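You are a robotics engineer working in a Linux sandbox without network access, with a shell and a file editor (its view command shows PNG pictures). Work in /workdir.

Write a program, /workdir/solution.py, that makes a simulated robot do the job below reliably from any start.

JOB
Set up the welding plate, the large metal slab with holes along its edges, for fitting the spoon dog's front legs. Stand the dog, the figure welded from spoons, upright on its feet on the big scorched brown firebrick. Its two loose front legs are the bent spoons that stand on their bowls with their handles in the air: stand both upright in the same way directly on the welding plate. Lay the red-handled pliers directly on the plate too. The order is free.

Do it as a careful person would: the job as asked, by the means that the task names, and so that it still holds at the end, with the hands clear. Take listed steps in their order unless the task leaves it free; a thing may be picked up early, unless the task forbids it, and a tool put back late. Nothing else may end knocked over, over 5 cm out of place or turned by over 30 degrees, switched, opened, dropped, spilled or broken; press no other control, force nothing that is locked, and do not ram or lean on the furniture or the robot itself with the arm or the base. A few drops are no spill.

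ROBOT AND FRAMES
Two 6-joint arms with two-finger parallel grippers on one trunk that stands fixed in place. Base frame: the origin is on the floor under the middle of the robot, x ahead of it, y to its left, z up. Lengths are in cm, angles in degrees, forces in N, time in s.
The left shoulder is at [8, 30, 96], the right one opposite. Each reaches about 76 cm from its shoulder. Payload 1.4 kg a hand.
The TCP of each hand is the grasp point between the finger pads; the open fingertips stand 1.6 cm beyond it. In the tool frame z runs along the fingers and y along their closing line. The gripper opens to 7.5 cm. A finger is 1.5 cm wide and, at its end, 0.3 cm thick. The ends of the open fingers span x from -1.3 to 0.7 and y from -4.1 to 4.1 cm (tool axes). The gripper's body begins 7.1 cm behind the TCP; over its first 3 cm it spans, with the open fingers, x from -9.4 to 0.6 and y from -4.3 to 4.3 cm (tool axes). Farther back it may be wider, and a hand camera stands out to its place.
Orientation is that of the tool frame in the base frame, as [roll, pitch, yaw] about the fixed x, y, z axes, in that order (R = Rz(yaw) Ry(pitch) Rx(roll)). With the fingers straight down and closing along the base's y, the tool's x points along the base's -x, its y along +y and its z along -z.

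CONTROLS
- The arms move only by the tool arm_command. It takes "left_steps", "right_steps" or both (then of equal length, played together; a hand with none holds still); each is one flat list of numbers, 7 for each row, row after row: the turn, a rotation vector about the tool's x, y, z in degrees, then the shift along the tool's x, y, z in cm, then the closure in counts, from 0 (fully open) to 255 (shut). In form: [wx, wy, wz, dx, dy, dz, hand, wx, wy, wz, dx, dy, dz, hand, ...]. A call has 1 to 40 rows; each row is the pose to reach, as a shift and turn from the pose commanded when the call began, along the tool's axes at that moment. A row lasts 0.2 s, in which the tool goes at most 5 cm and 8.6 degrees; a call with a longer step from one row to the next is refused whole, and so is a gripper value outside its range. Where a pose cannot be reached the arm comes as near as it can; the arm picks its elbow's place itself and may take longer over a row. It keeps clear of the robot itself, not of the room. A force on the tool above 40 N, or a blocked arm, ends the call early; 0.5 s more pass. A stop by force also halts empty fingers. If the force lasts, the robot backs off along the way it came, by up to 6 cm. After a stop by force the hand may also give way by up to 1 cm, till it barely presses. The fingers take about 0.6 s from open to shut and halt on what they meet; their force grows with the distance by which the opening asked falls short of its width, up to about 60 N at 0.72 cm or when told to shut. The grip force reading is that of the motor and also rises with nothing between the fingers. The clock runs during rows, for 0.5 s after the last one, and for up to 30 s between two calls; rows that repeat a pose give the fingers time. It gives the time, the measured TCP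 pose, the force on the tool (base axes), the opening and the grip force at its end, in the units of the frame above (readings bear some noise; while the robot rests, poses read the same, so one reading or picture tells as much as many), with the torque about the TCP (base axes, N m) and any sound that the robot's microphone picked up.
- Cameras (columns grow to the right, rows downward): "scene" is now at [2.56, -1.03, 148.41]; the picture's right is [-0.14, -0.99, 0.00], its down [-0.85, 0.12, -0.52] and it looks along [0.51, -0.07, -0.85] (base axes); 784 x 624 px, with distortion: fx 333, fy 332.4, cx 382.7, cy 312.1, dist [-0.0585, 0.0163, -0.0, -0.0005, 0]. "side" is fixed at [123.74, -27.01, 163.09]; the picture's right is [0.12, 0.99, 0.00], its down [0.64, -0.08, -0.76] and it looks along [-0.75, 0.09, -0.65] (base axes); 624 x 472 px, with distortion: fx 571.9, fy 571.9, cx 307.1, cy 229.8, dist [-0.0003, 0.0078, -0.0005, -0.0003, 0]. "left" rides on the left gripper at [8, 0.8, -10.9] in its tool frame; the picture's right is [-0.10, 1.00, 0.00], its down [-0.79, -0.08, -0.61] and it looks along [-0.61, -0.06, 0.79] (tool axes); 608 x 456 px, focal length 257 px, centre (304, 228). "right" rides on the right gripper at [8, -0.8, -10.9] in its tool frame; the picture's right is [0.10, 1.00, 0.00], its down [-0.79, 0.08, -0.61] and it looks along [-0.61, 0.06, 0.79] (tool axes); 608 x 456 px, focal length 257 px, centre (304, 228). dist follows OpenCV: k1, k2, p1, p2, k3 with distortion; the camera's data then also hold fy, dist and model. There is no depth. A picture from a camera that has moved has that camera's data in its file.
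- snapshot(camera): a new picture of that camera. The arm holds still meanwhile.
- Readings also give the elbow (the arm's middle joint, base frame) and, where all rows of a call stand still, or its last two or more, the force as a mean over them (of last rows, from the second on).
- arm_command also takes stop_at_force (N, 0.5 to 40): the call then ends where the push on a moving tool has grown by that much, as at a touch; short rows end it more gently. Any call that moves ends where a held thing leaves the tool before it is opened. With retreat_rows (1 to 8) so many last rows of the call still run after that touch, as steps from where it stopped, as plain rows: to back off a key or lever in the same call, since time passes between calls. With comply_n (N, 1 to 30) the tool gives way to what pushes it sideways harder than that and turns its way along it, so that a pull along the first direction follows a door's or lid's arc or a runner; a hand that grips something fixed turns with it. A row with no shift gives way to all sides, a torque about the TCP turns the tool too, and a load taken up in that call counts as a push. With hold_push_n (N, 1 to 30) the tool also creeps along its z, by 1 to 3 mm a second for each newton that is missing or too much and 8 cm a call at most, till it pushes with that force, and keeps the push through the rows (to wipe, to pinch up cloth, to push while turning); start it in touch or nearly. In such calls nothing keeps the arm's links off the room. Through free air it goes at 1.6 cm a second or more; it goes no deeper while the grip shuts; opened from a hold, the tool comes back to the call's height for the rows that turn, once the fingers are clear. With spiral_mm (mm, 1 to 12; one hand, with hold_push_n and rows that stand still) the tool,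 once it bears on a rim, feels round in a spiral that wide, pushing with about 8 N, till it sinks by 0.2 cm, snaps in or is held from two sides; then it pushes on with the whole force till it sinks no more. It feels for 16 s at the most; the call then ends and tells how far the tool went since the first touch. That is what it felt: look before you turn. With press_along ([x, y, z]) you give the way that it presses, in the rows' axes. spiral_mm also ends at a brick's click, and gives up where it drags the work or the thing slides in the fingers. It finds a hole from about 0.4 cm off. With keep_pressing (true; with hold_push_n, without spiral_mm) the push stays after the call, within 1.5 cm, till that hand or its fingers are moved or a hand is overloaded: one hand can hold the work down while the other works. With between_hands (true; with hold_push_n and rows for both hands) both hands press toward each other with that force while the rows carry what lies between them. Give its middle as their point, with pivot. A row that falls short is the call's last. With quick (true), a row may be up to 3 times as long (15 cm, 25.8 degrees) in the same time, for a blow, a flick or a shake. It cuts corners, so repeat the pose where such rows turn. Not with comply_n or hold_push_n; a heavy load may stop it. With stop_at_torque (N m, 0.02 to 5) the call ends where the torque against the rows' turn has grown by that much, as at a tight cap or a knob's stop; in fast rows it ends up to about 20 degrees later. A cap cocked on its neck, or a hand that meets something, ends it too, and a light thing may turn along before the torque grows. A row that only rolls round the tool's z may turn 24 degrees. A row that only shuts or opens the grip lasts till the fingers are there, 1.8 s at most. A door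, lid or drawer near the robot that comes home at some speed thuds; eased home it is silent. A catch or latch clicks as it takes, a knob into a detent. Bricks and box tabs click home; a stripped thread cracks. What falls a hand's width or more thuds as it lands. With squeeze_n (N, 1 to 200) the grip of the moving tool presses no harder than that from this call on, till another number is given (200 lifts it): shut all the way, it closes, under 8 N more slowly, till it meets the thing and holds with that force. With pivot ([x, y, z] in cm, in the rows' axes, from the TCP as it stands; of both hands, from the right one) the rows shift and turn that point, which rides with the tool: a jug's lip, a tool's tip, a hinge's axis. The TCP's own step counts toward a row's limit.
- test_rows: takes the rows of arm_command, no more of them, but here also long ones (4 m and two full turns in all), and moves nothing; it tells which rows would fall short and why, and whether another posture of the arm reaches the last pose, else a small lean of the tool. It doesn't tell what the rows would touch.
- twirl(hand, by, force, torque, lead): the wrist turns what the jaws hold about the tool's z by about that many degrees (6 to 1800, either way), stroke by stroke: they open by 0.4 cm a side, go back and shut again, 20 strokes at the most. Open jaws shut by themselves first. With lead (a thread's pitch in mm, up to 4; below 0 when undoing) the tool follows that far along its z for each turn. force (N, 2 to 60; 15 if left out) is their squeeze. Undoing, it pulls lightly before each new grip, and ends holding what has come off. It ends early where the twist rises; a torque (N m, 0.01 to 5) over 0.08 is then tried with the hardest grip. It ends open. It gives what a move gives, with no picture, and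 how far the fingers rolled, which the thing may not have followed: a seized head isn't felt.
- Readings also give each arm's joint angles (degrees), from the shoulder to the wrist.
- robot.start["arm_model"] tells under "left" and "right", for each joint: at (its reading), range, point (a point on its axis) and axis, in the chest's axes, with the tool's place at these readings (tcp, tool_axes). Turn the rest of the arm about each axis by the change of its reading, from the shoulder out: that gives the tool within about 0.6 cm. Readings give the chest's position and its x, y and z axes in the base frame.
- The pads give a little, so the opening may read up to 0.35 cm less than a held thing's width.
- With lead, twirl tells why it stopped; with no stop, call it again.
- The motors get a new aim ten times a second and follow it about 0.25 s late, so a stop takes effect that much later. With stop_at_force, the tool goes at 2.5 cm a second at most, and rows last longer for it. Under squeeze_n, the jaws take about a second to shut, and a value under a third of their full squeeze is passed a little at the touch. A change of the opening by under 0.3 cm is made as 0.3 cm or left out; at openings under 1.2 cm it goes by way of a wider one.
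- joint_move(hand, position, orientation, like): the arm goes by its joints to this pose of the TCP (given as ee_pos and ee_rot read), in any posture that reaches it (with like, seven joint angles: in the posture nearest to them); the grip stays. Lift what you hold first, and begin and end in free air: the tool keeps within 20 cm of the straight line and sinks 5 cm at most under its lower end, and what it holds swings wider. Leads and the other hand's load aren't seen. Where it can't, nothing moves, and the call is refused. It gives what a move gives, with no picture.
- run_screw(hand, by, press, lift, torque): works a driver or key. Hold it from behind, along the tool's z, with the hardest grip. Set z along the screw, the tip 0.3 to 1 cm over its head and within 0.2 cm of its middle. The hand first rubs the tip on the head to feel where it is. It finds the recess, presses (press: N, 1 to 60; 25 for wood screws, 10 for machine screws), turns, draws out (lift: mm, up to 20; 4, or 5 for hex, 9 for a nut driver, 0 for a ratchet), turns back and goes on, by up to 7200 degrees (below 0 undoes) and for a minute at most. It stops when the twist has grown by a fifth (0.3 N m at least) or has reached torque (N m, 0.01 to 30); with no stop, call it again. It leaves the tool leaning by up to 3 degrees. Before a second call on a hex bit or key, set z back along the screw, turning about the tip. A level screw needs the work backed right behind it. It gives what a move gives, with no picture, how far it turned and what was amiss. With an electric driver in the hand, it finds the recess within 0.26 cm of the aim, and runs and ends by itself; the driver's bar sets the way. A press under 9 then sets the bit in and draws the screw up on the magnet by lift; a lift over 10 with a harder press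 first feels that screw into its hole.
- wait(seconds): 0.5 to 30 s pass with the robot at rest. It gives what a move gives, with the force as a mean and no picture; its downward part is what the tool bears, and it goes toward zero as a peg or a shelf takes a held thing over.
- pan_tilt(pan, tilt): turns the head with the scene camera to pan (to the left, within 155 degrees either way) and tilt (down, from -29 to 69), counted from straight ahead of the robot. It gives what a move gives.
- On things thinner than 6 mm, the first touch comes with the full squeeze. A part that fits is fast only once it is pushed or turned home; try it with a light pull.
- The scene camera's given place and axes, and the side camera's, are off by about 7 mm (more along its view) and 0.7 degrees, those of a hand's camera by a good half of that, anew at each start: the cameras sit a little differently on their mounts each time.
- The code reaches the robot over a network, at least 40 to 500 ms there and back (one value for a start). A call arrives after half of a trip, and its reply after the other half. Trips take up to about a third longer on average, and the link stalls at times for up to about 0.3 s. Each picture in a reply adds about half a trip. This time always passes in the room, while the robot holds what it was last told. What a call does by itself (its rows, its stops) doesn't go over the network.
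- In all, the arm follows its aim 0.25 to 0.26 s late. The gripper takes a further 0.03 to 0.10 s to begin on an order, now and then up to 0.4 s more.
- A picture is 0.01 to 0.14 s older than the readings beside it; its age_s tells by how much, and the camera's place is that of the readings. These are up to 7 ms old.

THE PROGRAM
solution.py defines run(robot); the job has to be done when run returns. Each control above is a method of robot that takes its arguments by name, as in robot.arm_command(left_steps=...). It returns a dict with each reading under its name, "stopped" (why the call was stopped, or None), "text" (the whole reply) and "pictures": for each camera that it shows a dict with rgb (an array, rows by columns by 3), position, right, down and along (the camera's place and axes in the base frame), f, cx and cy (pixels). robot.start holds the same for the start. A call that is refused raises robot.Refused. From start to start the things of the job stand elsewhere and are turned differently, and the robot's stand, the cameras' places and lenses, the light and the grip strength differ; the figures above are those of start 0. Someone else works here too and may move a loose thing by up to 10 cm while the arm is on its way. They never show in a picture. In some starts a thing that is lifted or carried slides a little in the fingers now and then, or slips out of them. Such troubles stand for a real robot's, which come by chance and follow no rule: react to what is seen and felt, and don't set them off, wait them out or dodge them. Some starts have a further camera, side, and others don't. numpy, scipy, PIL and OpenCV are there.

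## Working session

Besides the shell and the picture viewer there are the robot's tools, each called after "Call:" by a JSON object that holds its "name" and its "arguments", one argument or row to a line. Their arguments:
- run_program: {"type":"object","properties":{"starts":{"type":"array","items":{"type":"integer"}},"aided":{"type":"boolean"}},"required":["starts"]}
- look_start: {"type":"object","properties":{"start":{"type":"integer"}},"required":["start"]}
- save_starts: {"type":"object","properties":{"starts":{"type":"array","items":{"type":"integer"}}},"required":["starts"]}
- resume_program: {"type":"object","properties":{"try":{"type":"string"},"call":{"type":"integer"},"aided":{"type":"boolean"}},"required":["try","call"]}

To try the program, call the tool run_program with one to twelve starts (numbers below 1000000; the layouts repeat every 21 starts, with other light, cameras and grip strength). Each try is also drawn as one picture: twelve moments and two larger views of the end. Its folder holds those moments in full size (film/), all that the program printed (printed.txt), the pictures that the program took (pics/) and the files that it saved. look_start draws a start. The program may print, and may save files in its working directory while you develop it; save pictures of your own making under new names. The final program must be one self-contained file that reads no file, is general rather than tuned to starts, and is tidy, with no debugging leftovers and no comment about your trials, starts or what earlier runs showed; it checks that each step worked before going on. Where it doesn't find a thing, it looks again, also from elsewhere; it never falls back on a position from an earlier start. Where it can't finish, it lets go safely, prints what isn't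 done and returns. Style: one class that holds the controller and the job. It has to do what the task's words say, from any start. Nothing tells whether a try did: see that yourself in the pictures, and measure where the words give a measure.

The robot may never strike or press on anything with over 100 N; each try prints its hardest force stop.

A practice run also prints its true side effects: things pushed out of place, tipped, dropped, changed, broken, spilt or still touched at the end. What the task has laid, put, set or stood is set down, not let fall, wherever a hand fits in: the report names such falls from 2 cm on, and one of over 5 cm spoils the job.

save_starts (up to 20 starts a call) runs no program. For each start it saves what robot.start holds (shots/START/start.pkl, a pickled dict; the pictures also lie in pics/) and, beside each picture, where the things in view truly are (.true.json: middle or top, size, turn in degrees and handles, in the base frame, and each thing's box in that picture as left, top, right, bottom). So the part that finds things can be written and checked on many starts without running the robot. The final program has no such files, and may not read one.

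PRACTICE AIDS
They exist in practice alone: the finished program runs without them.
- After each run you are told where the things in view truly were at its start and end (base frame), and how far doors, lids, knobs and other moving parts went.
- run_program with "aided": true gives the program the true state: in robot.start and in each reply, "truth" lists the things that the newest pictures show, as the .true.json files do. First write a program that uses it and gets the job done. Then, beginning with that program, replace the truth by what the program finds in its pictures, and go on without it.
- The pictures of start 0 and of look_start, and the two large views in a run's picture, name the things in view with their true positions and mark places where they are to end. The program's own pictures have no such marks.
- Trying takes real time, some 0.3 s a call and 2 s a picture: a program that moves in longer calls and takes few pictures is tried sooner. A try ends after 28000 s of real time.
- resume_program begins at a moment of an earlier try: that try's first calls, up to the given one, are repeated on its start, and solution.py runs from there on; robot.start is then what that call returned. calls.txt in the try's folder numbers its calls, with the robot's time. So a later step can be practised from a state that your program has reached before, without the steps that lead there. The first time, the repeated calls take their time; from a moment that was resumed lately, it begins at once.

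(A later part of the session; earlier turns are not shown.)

Call:
{"name": "run_program", "arguments": {
  "starts": [116,101,103,102,113,114,115,119,112,107],
  "aided": true
}}

```text
start 116: the program ran to its end; ended at 705 s after 226 calls; force stops 0; side effects: none; picture: runs/019_start116/film.png
truly, at the start (base frame, cm): spoon dog middle [63.6, -22.2, 96.2], turned -152.0 degrees; scorched firebrick middle [61.9, -3.2, 88.5], turned -90.0 degrees; bent spoon leg middle [54.9, 16.8, 91.1], turned 36.0 degrees; welding plate middle [58.8, -25.3, 86.0], turned -90.0 degrees; bent spoon leg middle [54.9, 25.4, 91.1], turned 165.0 degrees; pliers middle [63.2, 23.9, 85.8], turned -90.0 degrees; teaspoon middle [51.5, 41.0, 85.4], turned -90.0 degrees; earth clamp middle [46.3, 9.6, 86.2], turned -90.0 degrees; earth clamp lever middle [46.3, 10.0, 89.8], turned to -1.0 degrees (shut 0.0, open 22.0); teaspoon middle [59.9, 38.5, 85.4], turned -93.0 degrees; teaspoon middle [64.7, 38.0, 85.4], turned -86.0 degrees; spoon handle middle [54.1, 52.5, 85.4], turned to 0.0 degrees (shut 0.0, open 90.0); top bench drawer middle [63.0, 30.2, 71.5], slid to 0.0 (shut 0.0, open 38.0); spoon handle middle [59.2, 51.5, 85.4], turned to 0.0 degrees (shut 0.0, open 90.0); steel shim middle [48.6, -1.0, 87.3], turned -98.0 degrees; spoon handle offcut middle [50.4, -0.5, 87.5], turned -112.0 degrees
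truly, at the end (base frame, cm): spoon dog middle [64.2, 2.6, 99.1], turned -97.0 degrees; scorched firebrick middle [61.9, -3.2, 88.5], turned -90.0 degrees; bent spoon leg middle [50.5, -43.4, 93.1], turned 38.0 degrees; welding plate middle [58.8, -25.3, 86.0], turned -90.0 degrees; bent spoon leg middle [60.6, -31.0, 93.1], turned 59.0 degrees; pliers middle [49.2, -19.4, 87.8], turned -86.0 degrees; teaspoon middle [51.5, 41.0, 85.4], turned -90.0 degrees; spoon handle middle [54.1, 52.5, 85.4], turned to 0.0 degrees (shut 0.0, open 90.0); teaspoon middle [59.9, 38.5, 85.4], turned -93.0 degrees; white firebrick middle [63.9, -51.1, 88.4], turned -90.0 degrees; earth clamp lever middle [46.3, 10.0, 89.8], turned to -1.0 degrees (shut 0.0, open 22.0); spoon handle middle [59.2, 51.5, 85.4], turned to 0.0 degrees (shut 0.0, open 90.0); earth clamp middle [46.3, 9.5, 86.2], turned -90.0 degrees; teaspoon middle [64.7, 38.0, 85.4], turned -87.0 degrees; tablespoon middle [54.0, 63.4, 85.5], turned -89.0 degrees; spoon handle middle [64.8, 51.5, 85.4], turned to 0.0 degrees (shut 0.0, open 90.0)
truly, parts that move: earth clamp lever turns from 0 (shut) to 22 (open) degrees: -1 at the start, -1 to -1 on the way, -1 at the end; spoon handle turns from 0 (shut) to 90 (open) degrees: 0 at the start, 0 to 0 on the way, 0 at the end; top bench drawer slides from 0 (shut) to 380 (open) mm: 0 at the start, 0 to 0 on the way, 0 at the end; spoon handle turns from 0 (shut) to 90 (open) degrees: 0 at the start, 0 to 0 on the way, 0 at the end; spoon handle turns from 0 (shut) to 90 (open) degrees: 0 at the start, 0 to 0 on the way, 0 at the end; torch trigger slides from 0 (shut) to 5 (open) mm: -0 at the start, -0 to -0 on the way, -0 at the end; spoon handle turns from 0 (shut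) to 90 (open) degrees: 0 at the start, 0 to 0 on the way, 0 at the end

start 101: the program ran to its end; ended at 656 s after 196 calls; force stops 0; side effects: none; picture: runs/019_start101/film.png
truly, at the start (base frame, cm): spoon dog middle [58.6, -32.2, 96.2], turned -152.0 degrees; scorched firebrick middle [56.9, -13.2, 88.5], turned -90.0 degrees; bent spoon leg middle [50.9, 5.8, 91.1], turned 74.0 degrees; welding plate middle [53.8, -35.3, 86.0], turned -90.0 degrees; bent spoon leg middle [49.5, 15.4, 91.1], turned -177.0 degrees; pliers middle [58.2, 13.9, 85.8], turned -90.0 degrees; teaspoon middle [46.5, 31.0, 85.4], turned -90.0 degrees; teaspoon middle [54.9, 28.5, 85.4], turned -93.0 degrees; spoon handle middle [49.1, 42.5, 85.4], turned to 0.0 degrees (shut 0.0, open 90.0); spoon handle middle [54.2, 41.5, 85.4], turned to 0.0 degrees (shut 0.0, open 90.0); teaspoon middle [59.7, 28.0, 85.4], turned -86.0 degrees; steel shim middle [43.6, -11.0, 87.3], turned -98.0 degrees; spoon handle middle [59.8, 41.5, 85.4], turned to 0.0 degrees (shut 0.0, open 90.0); spoon handle offcut middle [45.4, -10.5, 87.5], turned -112.0 degrees; tablespoon middle [49.0, 53.4, 85.5], turned -89.0 degrees; top bench drawer middle [58.0, 20.2, 71.5], slid to 0.0 (shut 0.0, open 38.0)
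truly, at the end (base frame, cm): spoon dog middle [59.9, -8.6, 99.1], turned -105.0 degrees; scorched firebrick middle [56.9, -13.2, 88.5], turned -90.0 degrees; bent spoon leg middle [44.8, -46.9, 93.1], turned 81.0 degrees; welding plate middle [53.8, -35.3, 86.0], turned -90.0 degrees; bent spoon leg middle [55.8, -36.8, 93.1], turned -117.0 degrees; pliers middle [42.5, -26.3, 87.8], turned -93.0 degrees; teaspoon middle [46.5, 31.0, 85.4], turned -90.0 degrees; spoon handle middle [49.1, 42.5, 85.4], turned to 0.0 degrees (shut 0.0, open 90.0); spoon handle middle [54.2, 41.5, 85.4], turned to 0.0 degrees (shut 0.0, open 90.0); teaspoon middle [54.9, 28.5, 85.4], turned -93.0 degrees; tablespoon middle [49.0, 53.4, 85.5], turned -89.0 degrees; spoon handle middle [59.8, 41.5, 85.4], turned to 0.0 degrees (shut 0.0, open 90.0); tablespoon middle [54.6, 52.4, 85.5], turned -92.0 degrees; teaspoon middle [59.7, 28.0, 85.4], turned -86.0 degrees; white firebrick middle [58.9, -61.1, 88.4], turned -90.0 degrees; tablespoon middle [59.4, 52.4, 85.5], turned -88.0 degrees
truly, parts that move: spoon handle turns from 0 (shut) to 90 (open) degrees: 0 at the start, 0 to 0 on the way, 0 at the end; spoon handle turns from 0 (shut) to 90 (open) degrees: 0 at the start, 0 to 0 on the way, 0 at the end; spoon handle turns from 0 (shut) to 90 (open) degrees: 0 at the start, 0 to 0 on the way, 0 at the end; top bench drawer slides from 0 (shut) to 380 (open) mm: 0 at the start, 0 to 0 on the way, 0 at the end; earth clamp lever turns from 0 (shut) to 22 (open) degrees: -1 at the start, -1 to -1 on the way, -1 at the end; torch trigger slides from 0 (shut) to 5 (open) mm: -0 at the start, -0 to -0 on the way, -0 at the end; spoon handle turns from 0 (shut) to 90 (open) degrees: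 0 at the start, 0 to 0 on the way, 0 at the end

start 103: the program ran to its end; ended at 639 s after 228 calls; force stops 0; side effects: none; picture: runs/019_start103/film.png
truly, at the start (base frame, cm): spoon dog middle [58.6, -27.2, 96.2], turned -152.0 degrees; scorched firebrick middle [56.9, -8.2, 88.5], turned -90.0 degrees; bent spoon leg middle [50.7, 11.9, 91.1], turned 46.0 degrees; welding plate middle [53.8, -30.3, 86.0], turned -90.0 degrees; bent spoon leg middle [50.8, 22.7, 91.1], turned -171.0 degrees; pliers middle [58.2, 18.9, 85.8], turned -90.0 degrees; teaspoon middle [46.5, 36.0, 85.4], turned -90.0 degrees; teaspoon middle [54.9, 33.5, 85.4], turned -93.0 degrees; spoon handle middle [49.1, 47.5, 85.4], turned to 0.0 degrees (shut 0.0, open 90.0); teaspoon middle [59.7, 33.0, 85.4], turned -86.0 degrees; spoon handle middle [54.2, 46.5, 85.4], turned to 0.0 degrees (shut 0.0, open 90.0); earth clamp middle [41.3, 4.6, 86.2], turned -90.0 degrees; earth clamp lever middle [41.3, 5.0, 89.8], turned to -1.0 degrees (shut 0.0, open 22.0); top bench drawer middle [58.0, 25.2, 71.5], slid to 0.0 (shut 0.0, open 38.0); spoon handle middle [59.8, 46.5, 85.4], turned to 0.0 degrees (shut 0.0, open 90.0); steel shim middle [43.6, -6.0, 87.3], turned -98.0 degrees
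truly, at the end (base frame, cm): spoon dog middle [60.3, -4.6, 99.1], turned -108.0 degrees; scorched firebrick middle [56.9, -8.2, 88.5], turned -90.0 degrees; bent spoon leg middle [59.0, -29.4, 93.1], turned 76.0 degrees; welding plate middle [53.8, -30.3, 86.0], turned -90.0 degrees; bent spoon leg middle [49.8, -40.1, 93.1], turned -121.0 degrees; pliers middle [43.5, -25.6, 87.8], turned -90.0 degrees; teaspoon middle [46.5, 36.0, 85.4], turned -90.0 degrees; spoon handle middle [49.1, 47.5, 85.4], turned to 0.0 degrees (shut 0.0, open 90.0); teaspoon middle [54.9, 33.5, 85.4], turned -93.0 degrees; spoon handle middle [54.2, 46.5, 85.4], turned to 0.0 degrees (shut 0.0, open 90.0); teaspoon middle [59.7, 33.0, 85.4], turned -87.0 degrees; white firebrick middle [58.9, -56.1, 88.4], turned -90.0 degrees; spoon handle middle [59.8, 46.5, 85.4], turned to 0.0 degrees (shut 0.0, open 90.0); tablespoon middle [49.0, 58.4, 85.5], turned -89.0 degrees; earth clamp lever middle [41.3, 5.0, 89.8], turned to -1.0 degrees (shut 0.0, open 22.0); tablespoon middle [54.6, 57.4, 85.5], turned -92.0 degrees
truly, parts that move: spoon handle turns from 0 (shut) to 90 (open) degrees: 0 at the start, 0 to 0 on the way, 0 at the end; spoon handle turns from 0 (shut) to 90 (open) degrees: 0 at the start, 0 to 0 on the way, 0 at the end; earth clamp lever turns from 0 (shut) to 22 (open) degrees: -1 at the start, -1.1 to -1 on the way, -1 at the end; top bench drawer slides from 0 (shut) to 380 (open) mm: 0 at the start, 0 to 0 on the way, 0 at the end; spoon handle turns from 0 (shut) to 90 (open) degrees: 0 at the start, 0 to 0 on the way, 0 at the end; torch trigger slides from 0 (shut) to 5 (open) mm: -0 at the start, -0 to -0 on the way, -0 at the end; spoon handle turns from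 0 (shut) to 90 (open) degrees: 0 at the start, 0 to 0 on the way, 0 at the end

start 102: the program ran to its end; ended at 746 s after 229 calls; force stops 0; side effects: none; picture: runs/019_start102/film.png
truly, at the start (base frame, cm): spoon dog middle [63.6, -22.2, 96.2], turned -152.0 degrees; scorched firebrick middle [61.9, -3.2, 88.5], turned -90.0 degrees; bent spoon leg middle [54.5, 17.4, 91.1], turned 21.0 degrees; welding plate middle [58.8, -25.3, 86.0], turned -90.0 degrees; bent spoon leg middle [50.7, 30.4, 91.1], turned -4.0 degrees; pliers middle [63.2, 23.9, 85.8], turned -90.0 degrees; teaspoon middle [51.5, 41.0, 85.4], turned -90.0 degrees; earth clamp middle [46.3, 9.6, 86.2], turned -90.0 degrees; earth clamp lever middle [46.3, 10.0, 89.8], turned to -1.0 degrees (shut 0.0, open 22.0); teaspoon middle [59.9, 38.5, 85.4], turned -93.0 degrees; teaspoon middle [64.7, 38.0, 85.4], turned -86.0 degrees; spoon handle middle [54.1, 52.5, 85.4], turned to 0.0 degrees (shut 0.0, open 90.0); top bench drawer middle [63.0, 30.2, 71.5], slid to 0.0 (shut 0.0, open 38.0); spoon handle middle [59.2, 51.5, 85.4], turned to 0.0 degrees (shut 0.0, open 90.0); steel shim middle [48.6, -1.0, 87.3], turned -98.0 degrees; spoon handle offcut middle [50.4, -0.5, 87.5], turned -112.0 degrees
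truly, at the end (base frame, cm): spoon dog middle [64.1, 2.6, 99.1], turned -95.0 degrees; scorched firebrick middle [61.9, -3.2, 88.5], turned -90.0 degrees; bent spoon leg middle [57.3, -33.4, 93.1], turned 60.0 degrees; welding plate middle [58.8, -25.3, 86.0], turned -90.0 degrees; bent spoon leg middle [48.6, -46.9, 93.1], turned 71.0 degrees; pliers middle [48.7, -20.2, 87.8], turned -87.0 degrees; teaspoon middle [51.5, 41.0, 85.4], turned -90.0 degrees; spoon handle middle [54.1, 52.5, 85.4], turned to 0.0 degrees (shut 0.0, open 90.0); teaspoon middle [59.9, 38.5, 85.4], turned -93.0 degrees; white firebrick middle [63.9, -51.1, 88.4], turned -90.0 degrees; earth clamp lever middle [46.3, 10.0, 89.8], turned to -1.0 degrees (shut 0.0, open 22.0); spoon handle middle [59.2, 51.5, 85.4], turned to 0.0 degrees (shut 0.0, open 90.0); teaspoon middle [64.7, 38.0, 85.4], turned -86.0 degrees; earth clamp middle [46.3, 9.5, 86.2], turned -90.0 degrees; tablespoon middle [54.0, 63.4, 85.5], turned -89.0 degrees; spoon handle middle [64.8, 51.5, 85.4], turned to 0.0 degrees (shut 0.0, open 90.0)
truly, parts that move: earth clamp lever turns from 0 (shut) to 22 (open) degrees: -1 at the start, -1 to -1 on the way, -1 at the end; spoon handle turns from 0 (shut) to 90 (open) degrees: 0 at the start, 0 to 0 on the way, 0 at the end; top bench drawer slides from 0 (shut) to 380 (open) mm: 0 at the start, 0 to 0 on the way, 0 at the end; spoon handle turns from 0 (shut) to 90 (open) degrees: 0 at the start, 0 to 0 on the way, 0 at the end; spoon handle turns from 0 (shut) to 90 (open) degrees: 0 at the start, 0 to 0 on the way, 0 at the end; torch trigger slides from 0 (shut) to 5 (open) mm: -0 at the start, -0 to -0 on the way, -0 at the end

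start 113: the simulator could not run this start; take another

start 114: the program did not end by itself; ended at 200 s after 85 calls; force stops 0; side effects: none; picture: runs/019_start114/film.png
truly, at the start (base frame, cm): spoon dog middle [53.6, -22.2, 96.2], turned -152.0 degrees; scorched firebrick middle [51.9, -3.2, 88.5], turned -90.0 degrees; bent spoon leg middle [45.0, 17.2, 91.1], turned -26.0 degrees; welding plate middle [48.8, -25.3, 86.0], turned -90.0 degrees; bent spoon leg middle [42.9, 26.7, 91.1], turned -80.0 degrees; pliers middle [53.2, 23.9, 85.8], turned -90.0 degrees; teaspoon middle [41.5, 41.0, 85.4], turned -90.0 degrees; earth clamp middle [36.3, 9.6, 86.2], turned -90.0 degrees; earth clamp lever middle [36.3, 10.0, 89.8], turned to -1.0 degrees (shut 0.0, open 22.0); teaspoon middle [49.9, 38.5, 85.4], turned -93.0 degrees; steel shim middle [38.6, -1.0, 87.3], turned -98.0 degrees; teaspoon middle [54.7, 38.0, 85.4], turned -86.0 degrees; spoon handle offcut middle [40.4, -0.5, 87.5], turned -112.0 degrees; spoon handle middle [44.1, 52.5, 85.4], turned to 0.0 degrees (shut 0.0, open 90.0); top bench drawer middle [53.0, 30.2, 71.5], slid to 0.0 (shut 0.0, open 38.0); spoon handle middle [49.2, 51.5, 85.4], turned to 0.0 degrees (shut 0.0, open 90.0)
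truly, at the end (base frame, cm): spoon dog middle [55.3, 0.8, 99.1], turned -109.0 degrees; scorched firebrick middle [51.9, -3.2, 88.5], turned -90.0 degrees; bent spoon leg middle [45.0, 17.2, 91.1], turned -26.0 degrees; welding plate middle [48.8, -25.3, 86.0], turned -90.0 degrees; bent spoon leg middle [40.5, -12.1, 93.1], turned -102.0 degrees; pliers middle [53.2, 23.9, 85.8], turned -90.0 degrees; teaspoon middle [41.5, 41.0, 85.4], turned -90.0 degrees; teaspoon middle [49.9, 38.5, 85.4], turned -93.0 degrees; white firebrick middle [53.9, -51.1, 88.4], turned -90.0 degrees; teaspoon middle [54.7, 38.0, 85.4], turned -86.0 degrees; spoon handle middle [44.1, 52.5, 85.4], turned to 0.0 degrees (shut 0.0, open 90.0); spoon handle middle [49.2, 51.5, 85.4], turned to 0.0 degrees (shut 0.0, open 90.0); earth clamp lever middle [36.3, 10.0, 89.8], turned to -1.0 degrees (shut 0.0, open 22.0); spoon handle middle [54.8, 51.5, 85.4], turned to 0.0 degrees (shut 0.0, open 90.0); earth clamp middle [36.3, 9.6, 86.2], turned -90.0 degrees; torch trigger middle [64.6, 39.7, 86.4], slid to -0.0 (shut 0.0, open 0.5)
truly, parts that move: earth clamp lever turns from 0 (shut) to 22 (open) degrees: -1 at the start, -1 to -1 on the way, -1 at the end; spoon handle turns from 0 (shut) to 90 (open) degrees: 0 at the start, 0 to 0 on the way, 0 at the end; top bench drawer slides from 0 (shut) to 380 (open) mm: 0 at the start, 0 to 0 on the way, 0 at the end; spoon handle turns from 0 (shut) to 90 (open) degrees: 0 at the start, 0 to 0 on the way, 0 at the end; spoon handle turns from 0 (shut) to 90 (open) degrees: 0 at the start, 0 to 0 on the way, 0 at the end; torch trigger slides from 0 (shut) to 5 (open) mm: -0 at the start, -0 to -0 on the way, -0 at the end; spoon handle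 turns from 0 (shut) to 90 (open) degrees: 0 at the start, 0 to 0 on the way, 0 at the end

start 115: the simulator could not run this start; take another

start 119: the program ran to its end; ended at 864 s after 257 calls; force stops 0; side effects: none; picture: runs/019_start119/film.png
truly, at the start (base frame, cm): spoon dog middle [58.6, -27.2, 96.2], turned -152.0 degrees; scorched firebrick middle [56.9, -8.2, 88.5], turned -90.0 degrees; bent spoon leg middle [50.3, 11.5, 91.1], turned -11.0 degrees; welding plate middle [53.8, -30.3, 86.0], turned -90.0 degrees; bent spoon leg middle [47.9, 21.7, 91.1], turned -80.0 degrees; pliers middle [58.2, 18.9, 85.8], turned -90.0 degrees; teaspoon middle [46.5, 36.0, 85.4], turned -90.0 degrees; teaspoon middle [54.9, 33.5, 85.4], turned -93.0 degrees; spoon handle middle [49.1, 47.5, 85.4], turned to 0.0 degrees (shut 0.0, open 90.0); teaspoon middle [59.7, 33.0, 85.4], turned -86.0 degrees; spoon handle middle [54.2, 46.5, 85.4], turned to 0.0 degrees (shut 0.0, open 90.0); earth clamp middle [41.3, 4.6, 86.2], turned -90.0 degrees; earth clamp lever middle [41.3, 5.0, 89.8], turned to -1.0 degrees (shut 0.0, open 22.0); top bench drawer middle [58.0, 25.2, 71.5], slid to 0.0 (shut 0.0, open 38.0); spoon handle middle [59.8, 46.5, 85.4], turned to 0.0 degrees (shut 0.0, open 90.0); steel shim middle [43.6, -6.0, 87.3], turned -98.0 degrees
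truly, at the end (base frame, cm): spoon dog middle [59.9, -5.8, 99.1], turned -90.0 degrees; scorched firebrick middle [57.7, -11.2, 88.5], turned -73.0 degrees; bent spoon leg middle [44.9, -45.1, 93.1], turned -50.0 degrees; welding plate middle [53.8, -30.3, 86.0], turned -90.0 degrees; bent spoon leg middle [55.0, -36.7, 93.1], turned -118.0 degrees; pliers middle [42.6, -27.1, 87.8], turned -97.0 degrees; teaspoon middle [46.5, 36.0, 85.4], turned -90.0 degrees; spoon handle middle [49.1, 47.5, 85.4], turned to 0.0 degrees (shut 0.0, open 90.0); teaspoon middle [54.9, 33.5, 85.4], turned -93.0 degrees; spoon handle middle [54.2, 46.5, 85.4], turned to 0.0 degrees (shut 0.0, open 90.0); white firebrick middle [58.9, -56.1, 88.4], turned -90.0 degrees; teaspoon middle [59.9, 33.0, 85.4], turned -83.0 degrees; tablespoon middle [49.0, 58.4, 85.5], turned -89.0 degrees; spoon handle middle [59.8, 46.5, 85.4], turned to 0.0 degrees (shut 0.0, open 90.0); tablespoon middle [54.6, 57.4, 85.5], turned -92.0 degrees; earth clamp lever middle [41.3, 5.0, 89.8], turned to -1.0 degrees (shut 0.0, open 22.0)
truly, parts that move: spoon handle turns from 0 (shut) to 90 (open) degrees: 0 at the start, 0 to 0 on the way, 0 at the end; spoon handle turns from 0 (shut) to 90 (open) degrees: 0 at the start, 0 to 0 on the way, 0 at the end; earth clamp lever turns from 0 (shut) to 22 (open) degrees: -1 at the start, -1.1 to -1 on the way, -1 at the end; top bench drawer slides from 0 (shut) to 380 (open) mm: 0 at the start, 0 to 0 on the way, 0 at the end; spoon handle turns from 0 (shut) to 90 (open) degrees: 0 at the start, 0 to 0 on the way, 0 at the end; torch trigger slides from 0 (shut) to 5 (open) mm: -0 at the start, -0 to -0 on the way, -0 at the end; spoon handle turns from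 0 (shut) to 90 (open) degrees: 0 at the start, 0 to 0 on the way, 0 at the end
176 the brick seems to have been moved

start 112: the program ran to its end; ended at 882 s after 273 calls; force stops 0; side effects: none; picture: runs/019_start112/film.png
truly, at the start (base frame, cm): spoon dog middle [58.6, -27.2, 96.2], turned -152.0 degrees; scorched firebrick middle [56.9, -8.2, 88.5], turned -90.0 degrees; bent spoon leg middle [50.5, 10.3, 91.1], turned 34.0 degrees; welding plate middle [53.8, -30.3, 86.0], turned -90.0 degrees; bent spoon leg middle [47.9, 21.7, 91.1], turned -80.0 degrees; pliers middle [58.2, 18.9, 85.8], turned -90.0 degrees; teaspoon middle [46.5, 36.0, 85.4], turned -90.0 degrees; teaspoon middle [54.9, 33.5, 85.4], turned -93.0 degrees; spoon handle middle [49.1, 47.5, 85.4], turned to 0.0 degrees (shut 0.0, open 90.0); teaspoon middle [59.7, 33.0, 85.4], turned -86.0 degrees; spoon handle middle [54.2, 46.5, 85.4], turned to 0.0 degrees (shut 0.0, open 90.0); earth clamp middle [41.3, 4.6, 86.2], turned -90.0 degrees; earth clamp lever middle [41.3, 5.0, 89.8], turned to -1.0 degrees (shut 0.0, open 22.0); top bench drawer middle [58.0, 25.2, 71.5], slid to 0.0 (shut 0.0, open 38.0); spoon handle middle [59.8, 46.5, 85.4], turned to 0.0 degrees (shut 0.0, open 90.0); steel shim middle [43.6, -6.0, 87.3], turned -98.0 degrees
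truly, at the end (base frame, cm): spoon dog middle [60.6, -4.5, 99.1], turned -110.0 degrees; scorched firebrick middle [57.4, -10.4, 88.5], turned -78.0 degrees; bent spoon leg middle [44.0, -45.6, 93.1], turned 68.0 degrees; welding plate middle [53.8, -30.3, 86.0], turned -90.0 degrees; bent spoon leg middle [56.1, -37.5, 93.1], turned -118.0 degrees; pliers middle [42.9, -26.4, 87.8], turned -98.0 degrees; teaspoon middle [46.5, 36.0, 85.4], turned -90.0 degrees; spoon handle middle [49.1, 47.5, 85.4], turned to 0.0 degrees (shut 0.0, open 90.0); teaspoon middle [54.9, 33.5, 85.4], turned -93.0 degrees; spoon handle middle [54.2, 46.5, 85.4], turned to 0.0 degrees (shut 0.0, open 90.0); teaspoon middle [59.9, 33.0, 85.4], turned -83.0 degrees; white firebrick middle [58.9, -56.1, 88.4], turned -90.0 degrees; spoon handle middle [59.8, 46.5, 85.4], turned to 0.0 degrees (shut 0.0, open 90.0); tablespoon middle [49.0, 58.4, 85.5], turned -89.0 degrees; tablespoon middle [54.6, 57.4, 85.5], turned -92.0 degrees; earth clamp lever middle [41.3, 5.0, 89.8], turned to -1.0 degrees (shut 0.0, open 22.0)
truly, parts that move: spoon handle turns from 0 (shut) to 90 (open) degrees: 0 at the start, 0 to 0 on the way, 0 at the end; spoon handle turns from 0 (shut) to 90 (open) degrees: 0 at the start, 0 to 0 on the way, 0 at the end; earth clamp lever turns from 0 (shut) to 22 (open) degrees: -1 at the start, -1.1 to -1 on the way, -1 at the end; top bench drawer slides from 0 (shut) to 380 (open) mm: 0 at the start, 0 to 0 on the way, 0 at the end; spoon handle turns from 0 (shut) to 90 (open) degrees: 0 at the start, 0 to 0 on the way, 0 at the end; torch trigger slides from 0 (shut) to 5 (open) mm: -0 at the start, -0 to -0 on the way, -0 at the end; spoon handle turns from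 0 (shut) to 90 (open) degrees: 0 at the start, 0 to 0 on the way, 0 at the end
210 the dog seems to have been moved

start 107: the simulator could not run this start; take another
```

```bash
cd /workdir; ls; free -m; wc -l src/*.py
```

```text
dev
pics
runs
shots
solution.py
src
src_ctx3
start0
               total        used        free      shared  buff/cache   available
Mem:            3984         249        3838          13          39        3734
Swap:              0           0           0
  184 src/p1_geometry.py
  134 src/p2_vision.py
  214 src/p3_shapes.py
   32 src/p4_hand.py
   74 src/p4b_grasps.py
  309 src/p5_class.py
  134 src/p6_survey.py
  162 src/p7_plan.py
   74 src/p8_motion.py
  243 src/p9_job.py
 1560 total
```

```bash
cd /workdir; ls -d */ | head -50; ls -dt */*019* 2>/dev/null | head -20; df -h . | tail -1
```

```text
dev/
pics/
runs/
shots/
src/
src_ctx3/
start0/
runs/019_start112
runs/019_start119
runs/019_start102
runs/019_start116
runs/019_start101
runs/019_start103
runs/019_start114
runs/019_start107
runs/019_start113
runs/019_start115
/dev/vda        252G  3.3G   78G   5% /
```

```bash
cd /workdir; cat src/p1_geometry.py src/p2_vision.py
```

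```text
"""Sets up the welding plate: the spoon dog onto the firebrick, its legs and the pliers onto the plate.

The head camera is calibrated on the plate's holes, and the arms and hand cameras on the bench's
texture and the fingertips. Things are found by fitting their shapes to the edges in the pictures.
What one arm cannot both take and place is set down where the other one reaches it.

Lengths are in cm and angles in degrees; poses are 4x4 matrices in the base frame.
"""
import itertools
from collections import namedtuple

import cv2
import numpy as np
from scipy.spatial import cKDTree
from scipy.spatial.transform import Rotation

HANDS = ('left', 'right')
UP = np.array([0., 0., 1.])


# ---------------------------------------------------------------- poses

def unit(v):
    return v / (np.linalg.norm(v, axis=-1, keepdims=True) + 1e-9)


def turn(x, y, z):
    """The rotation matrix of a rotation vector."""
    return cv2.Rodrigues(np.radians([x, y, z], dtype=float))[0]


def turn_of(rotation):
    return Rotation.from_matrix(rotation).as_rotvec(degrees=True)


def pose(position=(0, 0, 0), rotation=None):
    result = np.eye(4)
    result[:3, 3] = position
    if rotation is not None:
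        result[:3, :3] = rotation
    return result


def standing(x, y, z, yaw):
    return pose((x, y, z), turn(0, 0, yaw))


def yaw_of(frame):
    return np.degrees(np.arctan2(frame[1, 0] - frame[0, 1], frame[0, 0] + frame[1, 1]))


def tilt_of(frame):
    return np.degrees(np.arccos(np.clip(frame[2, 2], -1, 1)))


def inverse(frame):
    return pose(-frame[:3, :3].T @ frame[:3, 3], frame[:3, :3].T)


def apply(frame, points):
    """Points carried by one pose, or by each pose of a stack."""
    return np.asarray(points) @ np.swapaxes(frame[..., :3, :3], -1, -2) + (
        frame[:3, 3] if frame.ndim == 2 else frame[:, None, :3, 3])


def nudge(frame, twist):
    """The pose turned about its own origin and shifted; the twist is in base axes."""
    return pose(frame[:3, 3] + twist[3:], turn(*twist[:3]) @ frame[:3, :3])


def twist_between(start, end):
    return np.r_[turn_of(end[:3, :3] @ start[:3, :3].T), end[:3, 3] - start[:3, 3]]


def alike(first, second, distance, angle):
    return (np.linalg.norm(first[:3, 3] - second[:3, 3]) < distance
            and np.sum(first[:3, :3] * second[:3, :3]) > 1 + 2 * np.cos(np.radians(angle)))


def raised(frame, height):
    return pose(height * UP) @ frame


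def pointing(azimuth, lean, roll=0):
    """The tool's orientation with its fingers leaning from straight down toward an azimuth."""
    return turn(0, 0, azimuth) @ turn(0, -lean, 0) @ np.diag([-1., 1., -1.]) @ turn(0, 0, roll)


def inside_by(corners, points):
    """How far points lie inside a convex polygon with counter-clockwise corners."""
    along = unit(np.roll(corners, -1, 0) - corners)
    offset = points[..., None, :2] - corners
    return (along[:, 0] * offset[..., 1] - along[:, 1] * offset[..., 0]).min(-1)


# ---------------------------------------------------------------- the arms

ARM_BASE = {'left': np.array([6., 30., 96.]), 'right': np.array([6., -30., 96.])}
SHOULDER_OFFSET, UPPER_ARM, FOREARM, FOREARM_BEND, WRIST_LINK = 2., 26.4, 25.22, 13.8, 7.4
WRIST_IN_TOOL = np.array([-4.4, 0., -16.6])
JOINT_RANGE = np.array([[-140, 140], [-80, 110], [2, 175], [-88, 88], [-88, 88], [-118, 118]])
CAMERA_IN_TOOL = {
    hand: pose((8., .82 * side, -10.97), np.array([[-.0975 * side, .9952, 0.],
                                                   [-.7869, -.0772 * side, -.6123],
                                                   [-.6094, -.0597 * side, .7906]]).T)
    for hand, side in zip(HANDS, (1, -1))}
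FULL_OPENING = 7.5

Posture = namedtuple('Posture', 'angles stretch points axes corner')


def posture(hand, tool):
    """Inverse kinematics for one tool pose or a stack: joint angles, the distance from
    shoulder to wrist, each joint's point and axis, and the corner of the L-shaped forearm."""
    fingers = tool[..., :3, 2]
    wrist = tool[..., :3, 3] + tool[..., :3, :3] @ WRIST_IN_TOOL
    up = np.broadcast_to(UP, wrist.shape)
    base = np.broadcast_to(ARM_BASE[hand], wrist.shape)
    out = unit((wrist - base) * [1, 1, 0])
    across = np.cross(up, out)

    def dot(a, b):
        return (a * b).sum(-1)

    def heading(angle):
        return np.sin(angle)[..., None] * out + np.cos(angle)[..., None] * up

    pitch = np.arctan2(dot(fingers, out), fingers[..., 2]) % (2 * np.pi)
    shoulder = base + SHOULDER_OFFSET * out
    forearm_end = wrist - WRIST_LINK * heading(pitch)
    span = forearm_end - shoulder
    stretch = np.linalg.norm(span, axis=-1)
    bend = np.arccos(np.clip((stretch ** 2 - UPPER_ARM ** 2 - FOREARM ** 2) / (2 * UPPER_ARM * FOREARM), -1, 1))
    lift = np.arctan2(dot(span, out), span[..., 2]) - np.arctan2(
        FOREARM * np.sin(bend), UPPER_ARM + FOREARM * np.cos(bend))
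    elbow = bend + np.radians(FOREARM_BEND)
    hinge = heading(pitch + np.pi / 2)
    angles = np.degrees(np.stack([
        np.arctan2(out[..., 1], out[..., 0]), lift, elbow, pitch - lift - elbow,
        np.arcsin(np.clip(dot(fingers, across), -1, 1)),
        np.arctan2(dot(tool[..., :3, 0], np.cross(fingers, hinge)), dot(tool[..., :3, 0], hinge))], -1))
    points = np.stack([base, shoulder, shoulder + UPPER_ARM * heading(lift), forearm_end, wrist, wrist], -2)
    corner = forearm_end - FOREARM * np.cos(np.radians(FOREARM_BEND)) * heading(lift + elbow)
    return Posture(angles, stretch, points, np.stack([up, across, across, across, hinge, fingers], -2), corner)


def tool_at(hand, angles):
    """Forward kinematics: the tool's pose at given joint angles."""
    swing, lift, elbow, wrist, side, roll = angles
    pitches = np.radians([lift, lift + elbow - FOREARM_BEND, lift + elbow + wrist])
    links = np.array([UPPER_ARM, FOREARM, WRIST_LINK])
    plane = turn(0, 0, swing)
    rotation = plane @ turn(0, lift + elbow + wrist, 0) @ turn(-side, 0, 0) @ turn(0, 0, roll)
    return pose(ARM_BASE[hand] + plane @ [SHOULDER_OFFSET + links @ np.sin(pitches), 0, links @ np.cos(pitches)]
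                - rotation @ WRIST_IN_TOOL, rotation)


def line(start, end, step=1.):
    """Poses along the straight way to an end pose, about step cm or twice as many degrees apart."""
    twist = twist_between(start, end)
    count = int(max(np.linalg.norm(twist[:3]) / 2, np.linalg.norm(twist[3:])) / step) + 1
    return np.array([nudge(start, twist * (i + 1) / count) for i in range(count)])


def sweep(hand, start, end):
    """Poses along the way on which each joint turns evenly."""
    first, last = posture(hand, start).angles, posture(hand, end).angles
    count = int(np.abs(last - first).max() / 2.5) + 1
    return np.array([tool_at(hand, first + (last - first) * (i + 1) / count) for i in range(count)])


def reach_margin(hand, tool):
    """Roughly how many cm a tool pose lies within the arm's reach and joint limits."""
    arm = posture(hand, tool)
    free = np.minimum(arm.angles - JOINT_RANGE[:, 0], JOINT_RANGE[:, 1] - arm.angles).min(-1)
    return np.minimum(UPPER_ARM + FOREARM - arm.stretch, free / 4)


def joint_effect(hand, tool):
    """The twist of the tool for one degree at each joint, as a 6x6 matrix."""
    arm = posture(hand, tool)
    return np.vstack([arm.axes.T, np.radians(np.cross(arm.axes, tool[:3, 3] - arm.points)).T])


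# ---------------------------------------------------------------- pictures

# hidden masks the pixels that the robot itself covers; cache keeps the filtered pictures.
View = namedtuple('View', 'rgb frame focal centre dist hidden cache')


def make_view(picture):
    left, _, right = np.linalg.svd(np.array([picture['right'], picture['down'], picture['along']], float).T)
    rgb = np.ascontiguousarray(picture['rgb'])
    return View(rgb, pose(picture['position'], left @ right),
                np.array([picture['f'], picture.get('fy', picture['f'])]),
                np.array([picture['cx'], picture['cy']], float),
                np.array(picture.get('dist', [0] * 5), float), np.zeros(rgb.shape[:2], np.uint8), {})


def project(view, points):
    local = (points - view.frame[:3, 3]) @ view.frame[:3, :3]
    flat = np.clip(local[..., :2] / np.maximum(local[..., 2:], .5), -3, 3)
    if view.dist.any():
        k1, k2, p1, p2, k3 = view.dist
        r = np.minimum(flat[..., :1] ** 2 + flat[..., 1:] ** 2, 3)
        flat = flat * (1 + r * (k1 + r * (k2 + r * k3)) + 2 * (p1 * flat[..., 1:] + p2 * flat[..., :1])) + r * [p2, p1]
    return flat * view.focal + view.centre


def rays(view, pixels):
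    flat = (np.asarray(pixels, float) - view.centre) / view.focal
    if view.dist.any():
        flat = cv2.undistortPoints(flat.reshape(-1, 1, 2), np.eye(3), view.dist).reshape(flat.shape)
    return unit(np.concatenate([flat, np.ones_like(flat[..., :1])], -1)) @ view.frame[:3, :3].T


def at_height(view, pixels, height):
    """Where the rays through pixels meet a level plane."""
    direction, eye = rays(view, pixels), view.frame[:3, 3]
    return eye + direction * ((height - eye[2]) / np.minimum(direction[..., 2], -.02))[..., None]


def sample(image, pixels, outside=0.):
    """Interpolates an image at a two-dimensional array of pixels."""
    return cv2.remap(image, pixels.astype(np.float32), None, cv2.INTER_LINEAR,
                     borderMode=cv2.BORDER_CONSTANT, borderValue=outside)


def look_up(view, image, points, outside):
    """The values of an image at the pixels where a view shows points."""
    columns, rows = np.int32(project(view, points).round()).T
    shown = ((points - view.frame[:3, 3]) @ view.frame[:3, 2] > 1) & (
        (rows >= 0) & (rows < image.shape[0]) & (columns >= 0) & (columns < image.shape[1]))
    return np.where(shown, image[rows * shown, columns * shown], outside)


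def blot(mask, view, balls, value):
    """Paints balls (x, y, z, radius) into a mask."""
    depths = apply(inverse(view.frame), balls[:, :3])[:, 2]
    for pixel, depth, radius in zip(project(view, balls[:, :3]), depths, balls[:, 3]):
        if depth > 5:
            cv2.circle(mask, tuple(map(round, pixel)), round(radius * view.focal[0] / depth), value, -1)


def blurred(image, sigma):
    return cv2.GaussianBlur(image, (0, 0), sigma)


def disc(radius):
    return cv2.getStructuringElement(cv2.MORPH_ELLIPSE, (2 * radius + 1, 2 * radius + 1))


def channel(view, name):
    """The picture as log brightness ('grey'), its negative ('dark'), redness ('red') or brownness ('brown')."""
    if name not in view.cache:
        r, g, b = np.moveaxis(view.rgb.astype(np.float32), -1, 0)
        if name == 'grey':
            view.cache[name] = np.log((r + 2 * g + b) / 4 + 15)
        elif name == 'dark':
            view.cache[name] = -channel(view, 'grey')
        elif name == 'red':
            view.cache[name] = 2 * np.clip((r - g - np.abs(g - b)) / (r + 30) - .1, 0, .5)
        else:
            view.cache[name] = 3 * np.clip((r - b) / (r + b + 30), -.2, .2)
    return view.cache[name]


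def slopes(view, name, sigma):
    """A channel's gradient, scaled to the height of a step, and zero where the robot is seen."""
    if (name, sigma) not in view.cache:
        smooth = blurred(channel(view, name), sigma)
        gradient = np.dstack([cv2.Sobel(smooth, cv2.CV_32F, 1, 0), cv2.Sobel(smooth, cv2.CV_32F, 0, 1)])
        gradient[cv2.dilate(view.hidden, disc(int(sigma + .5))) > 0] = 0
        view.cache[name, sigma] = gradient * np.float32((sigma + .6) * 2.5 / 8)
    return view.cache[name, sigma]


def grain(image):
    """The fine texture of a log brightness image, with its contrast levelled."""
    return np.tanh(12 * (blurred(image, .7) - blurred(image, 4)))


def match_patches(expected, seen, usable, reach, half=10, step=7):
    """Finds patches of one image again in another; gives their pixels in both."""
    padded = cv2.copyMakeBorder(seen, reach, reach, reach, reach, cv2.BORDER_CONSTANT)
    whole = cv2.erode(usable.astype(np.uint8), np.ones((2 * half - 3,) * 2, np.uint8))
    pairs = []
    for y, x in itertools.product(*(range(half, size - half, step) for size in seen.shape)):
        if not whole[y, x]:
            continue
        fit = cv2.matchTemplate(padded[y - half:y + half + 1 + 2 * reach, x - half:x + half + 1 + 2 * reach],
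                                expected[y - half:y + half + 1, x - half:x + half + 1], cv2.TM_CCOEFF_NORMED)
        _, best, _, (i, j) = cv2.minMaxLoc(fit)
        if best > .5 and 0 < i < 2 * reach and 0 < j < 2 * reach:
            pairs.append([x, y, x + i - reach + vertex(*fit[j, i - 1:i + 2]),
                          y + j - reach + vertex(*fit[j - 1:j + 2, i])])
    pairs = np.array(pairs, float).reshape(-1, 4)
    return pairs[:, :2], pairs[:, 2:]


def vertex(before, middle, after):
    """The offset of a peak from the middle one of three samples."""
    return .5 * (before - after) / min(before - 2 * middle + after, -1e-9)


def agreeing(first, second, tolerance, rng):
    """The largest set of ray pairs that one rotation maps onto each other."""
    best = np.zeros(len(first), bool)
    for _ in range(150):
        pair = rng.choice(len(first), 2, replace=False)
        left, _, right = np.linalg.svd(first[pair].T @ second[pair])
        rotation = left @ np.diag([1, 1, np.linalg.det(left @ right)]) @ right
        fits = np.linalg.norm(second @ rotation.T - first, axis=1) < tolerance
        if fits.sum() > best.sum():
            best = fits
    return best
```

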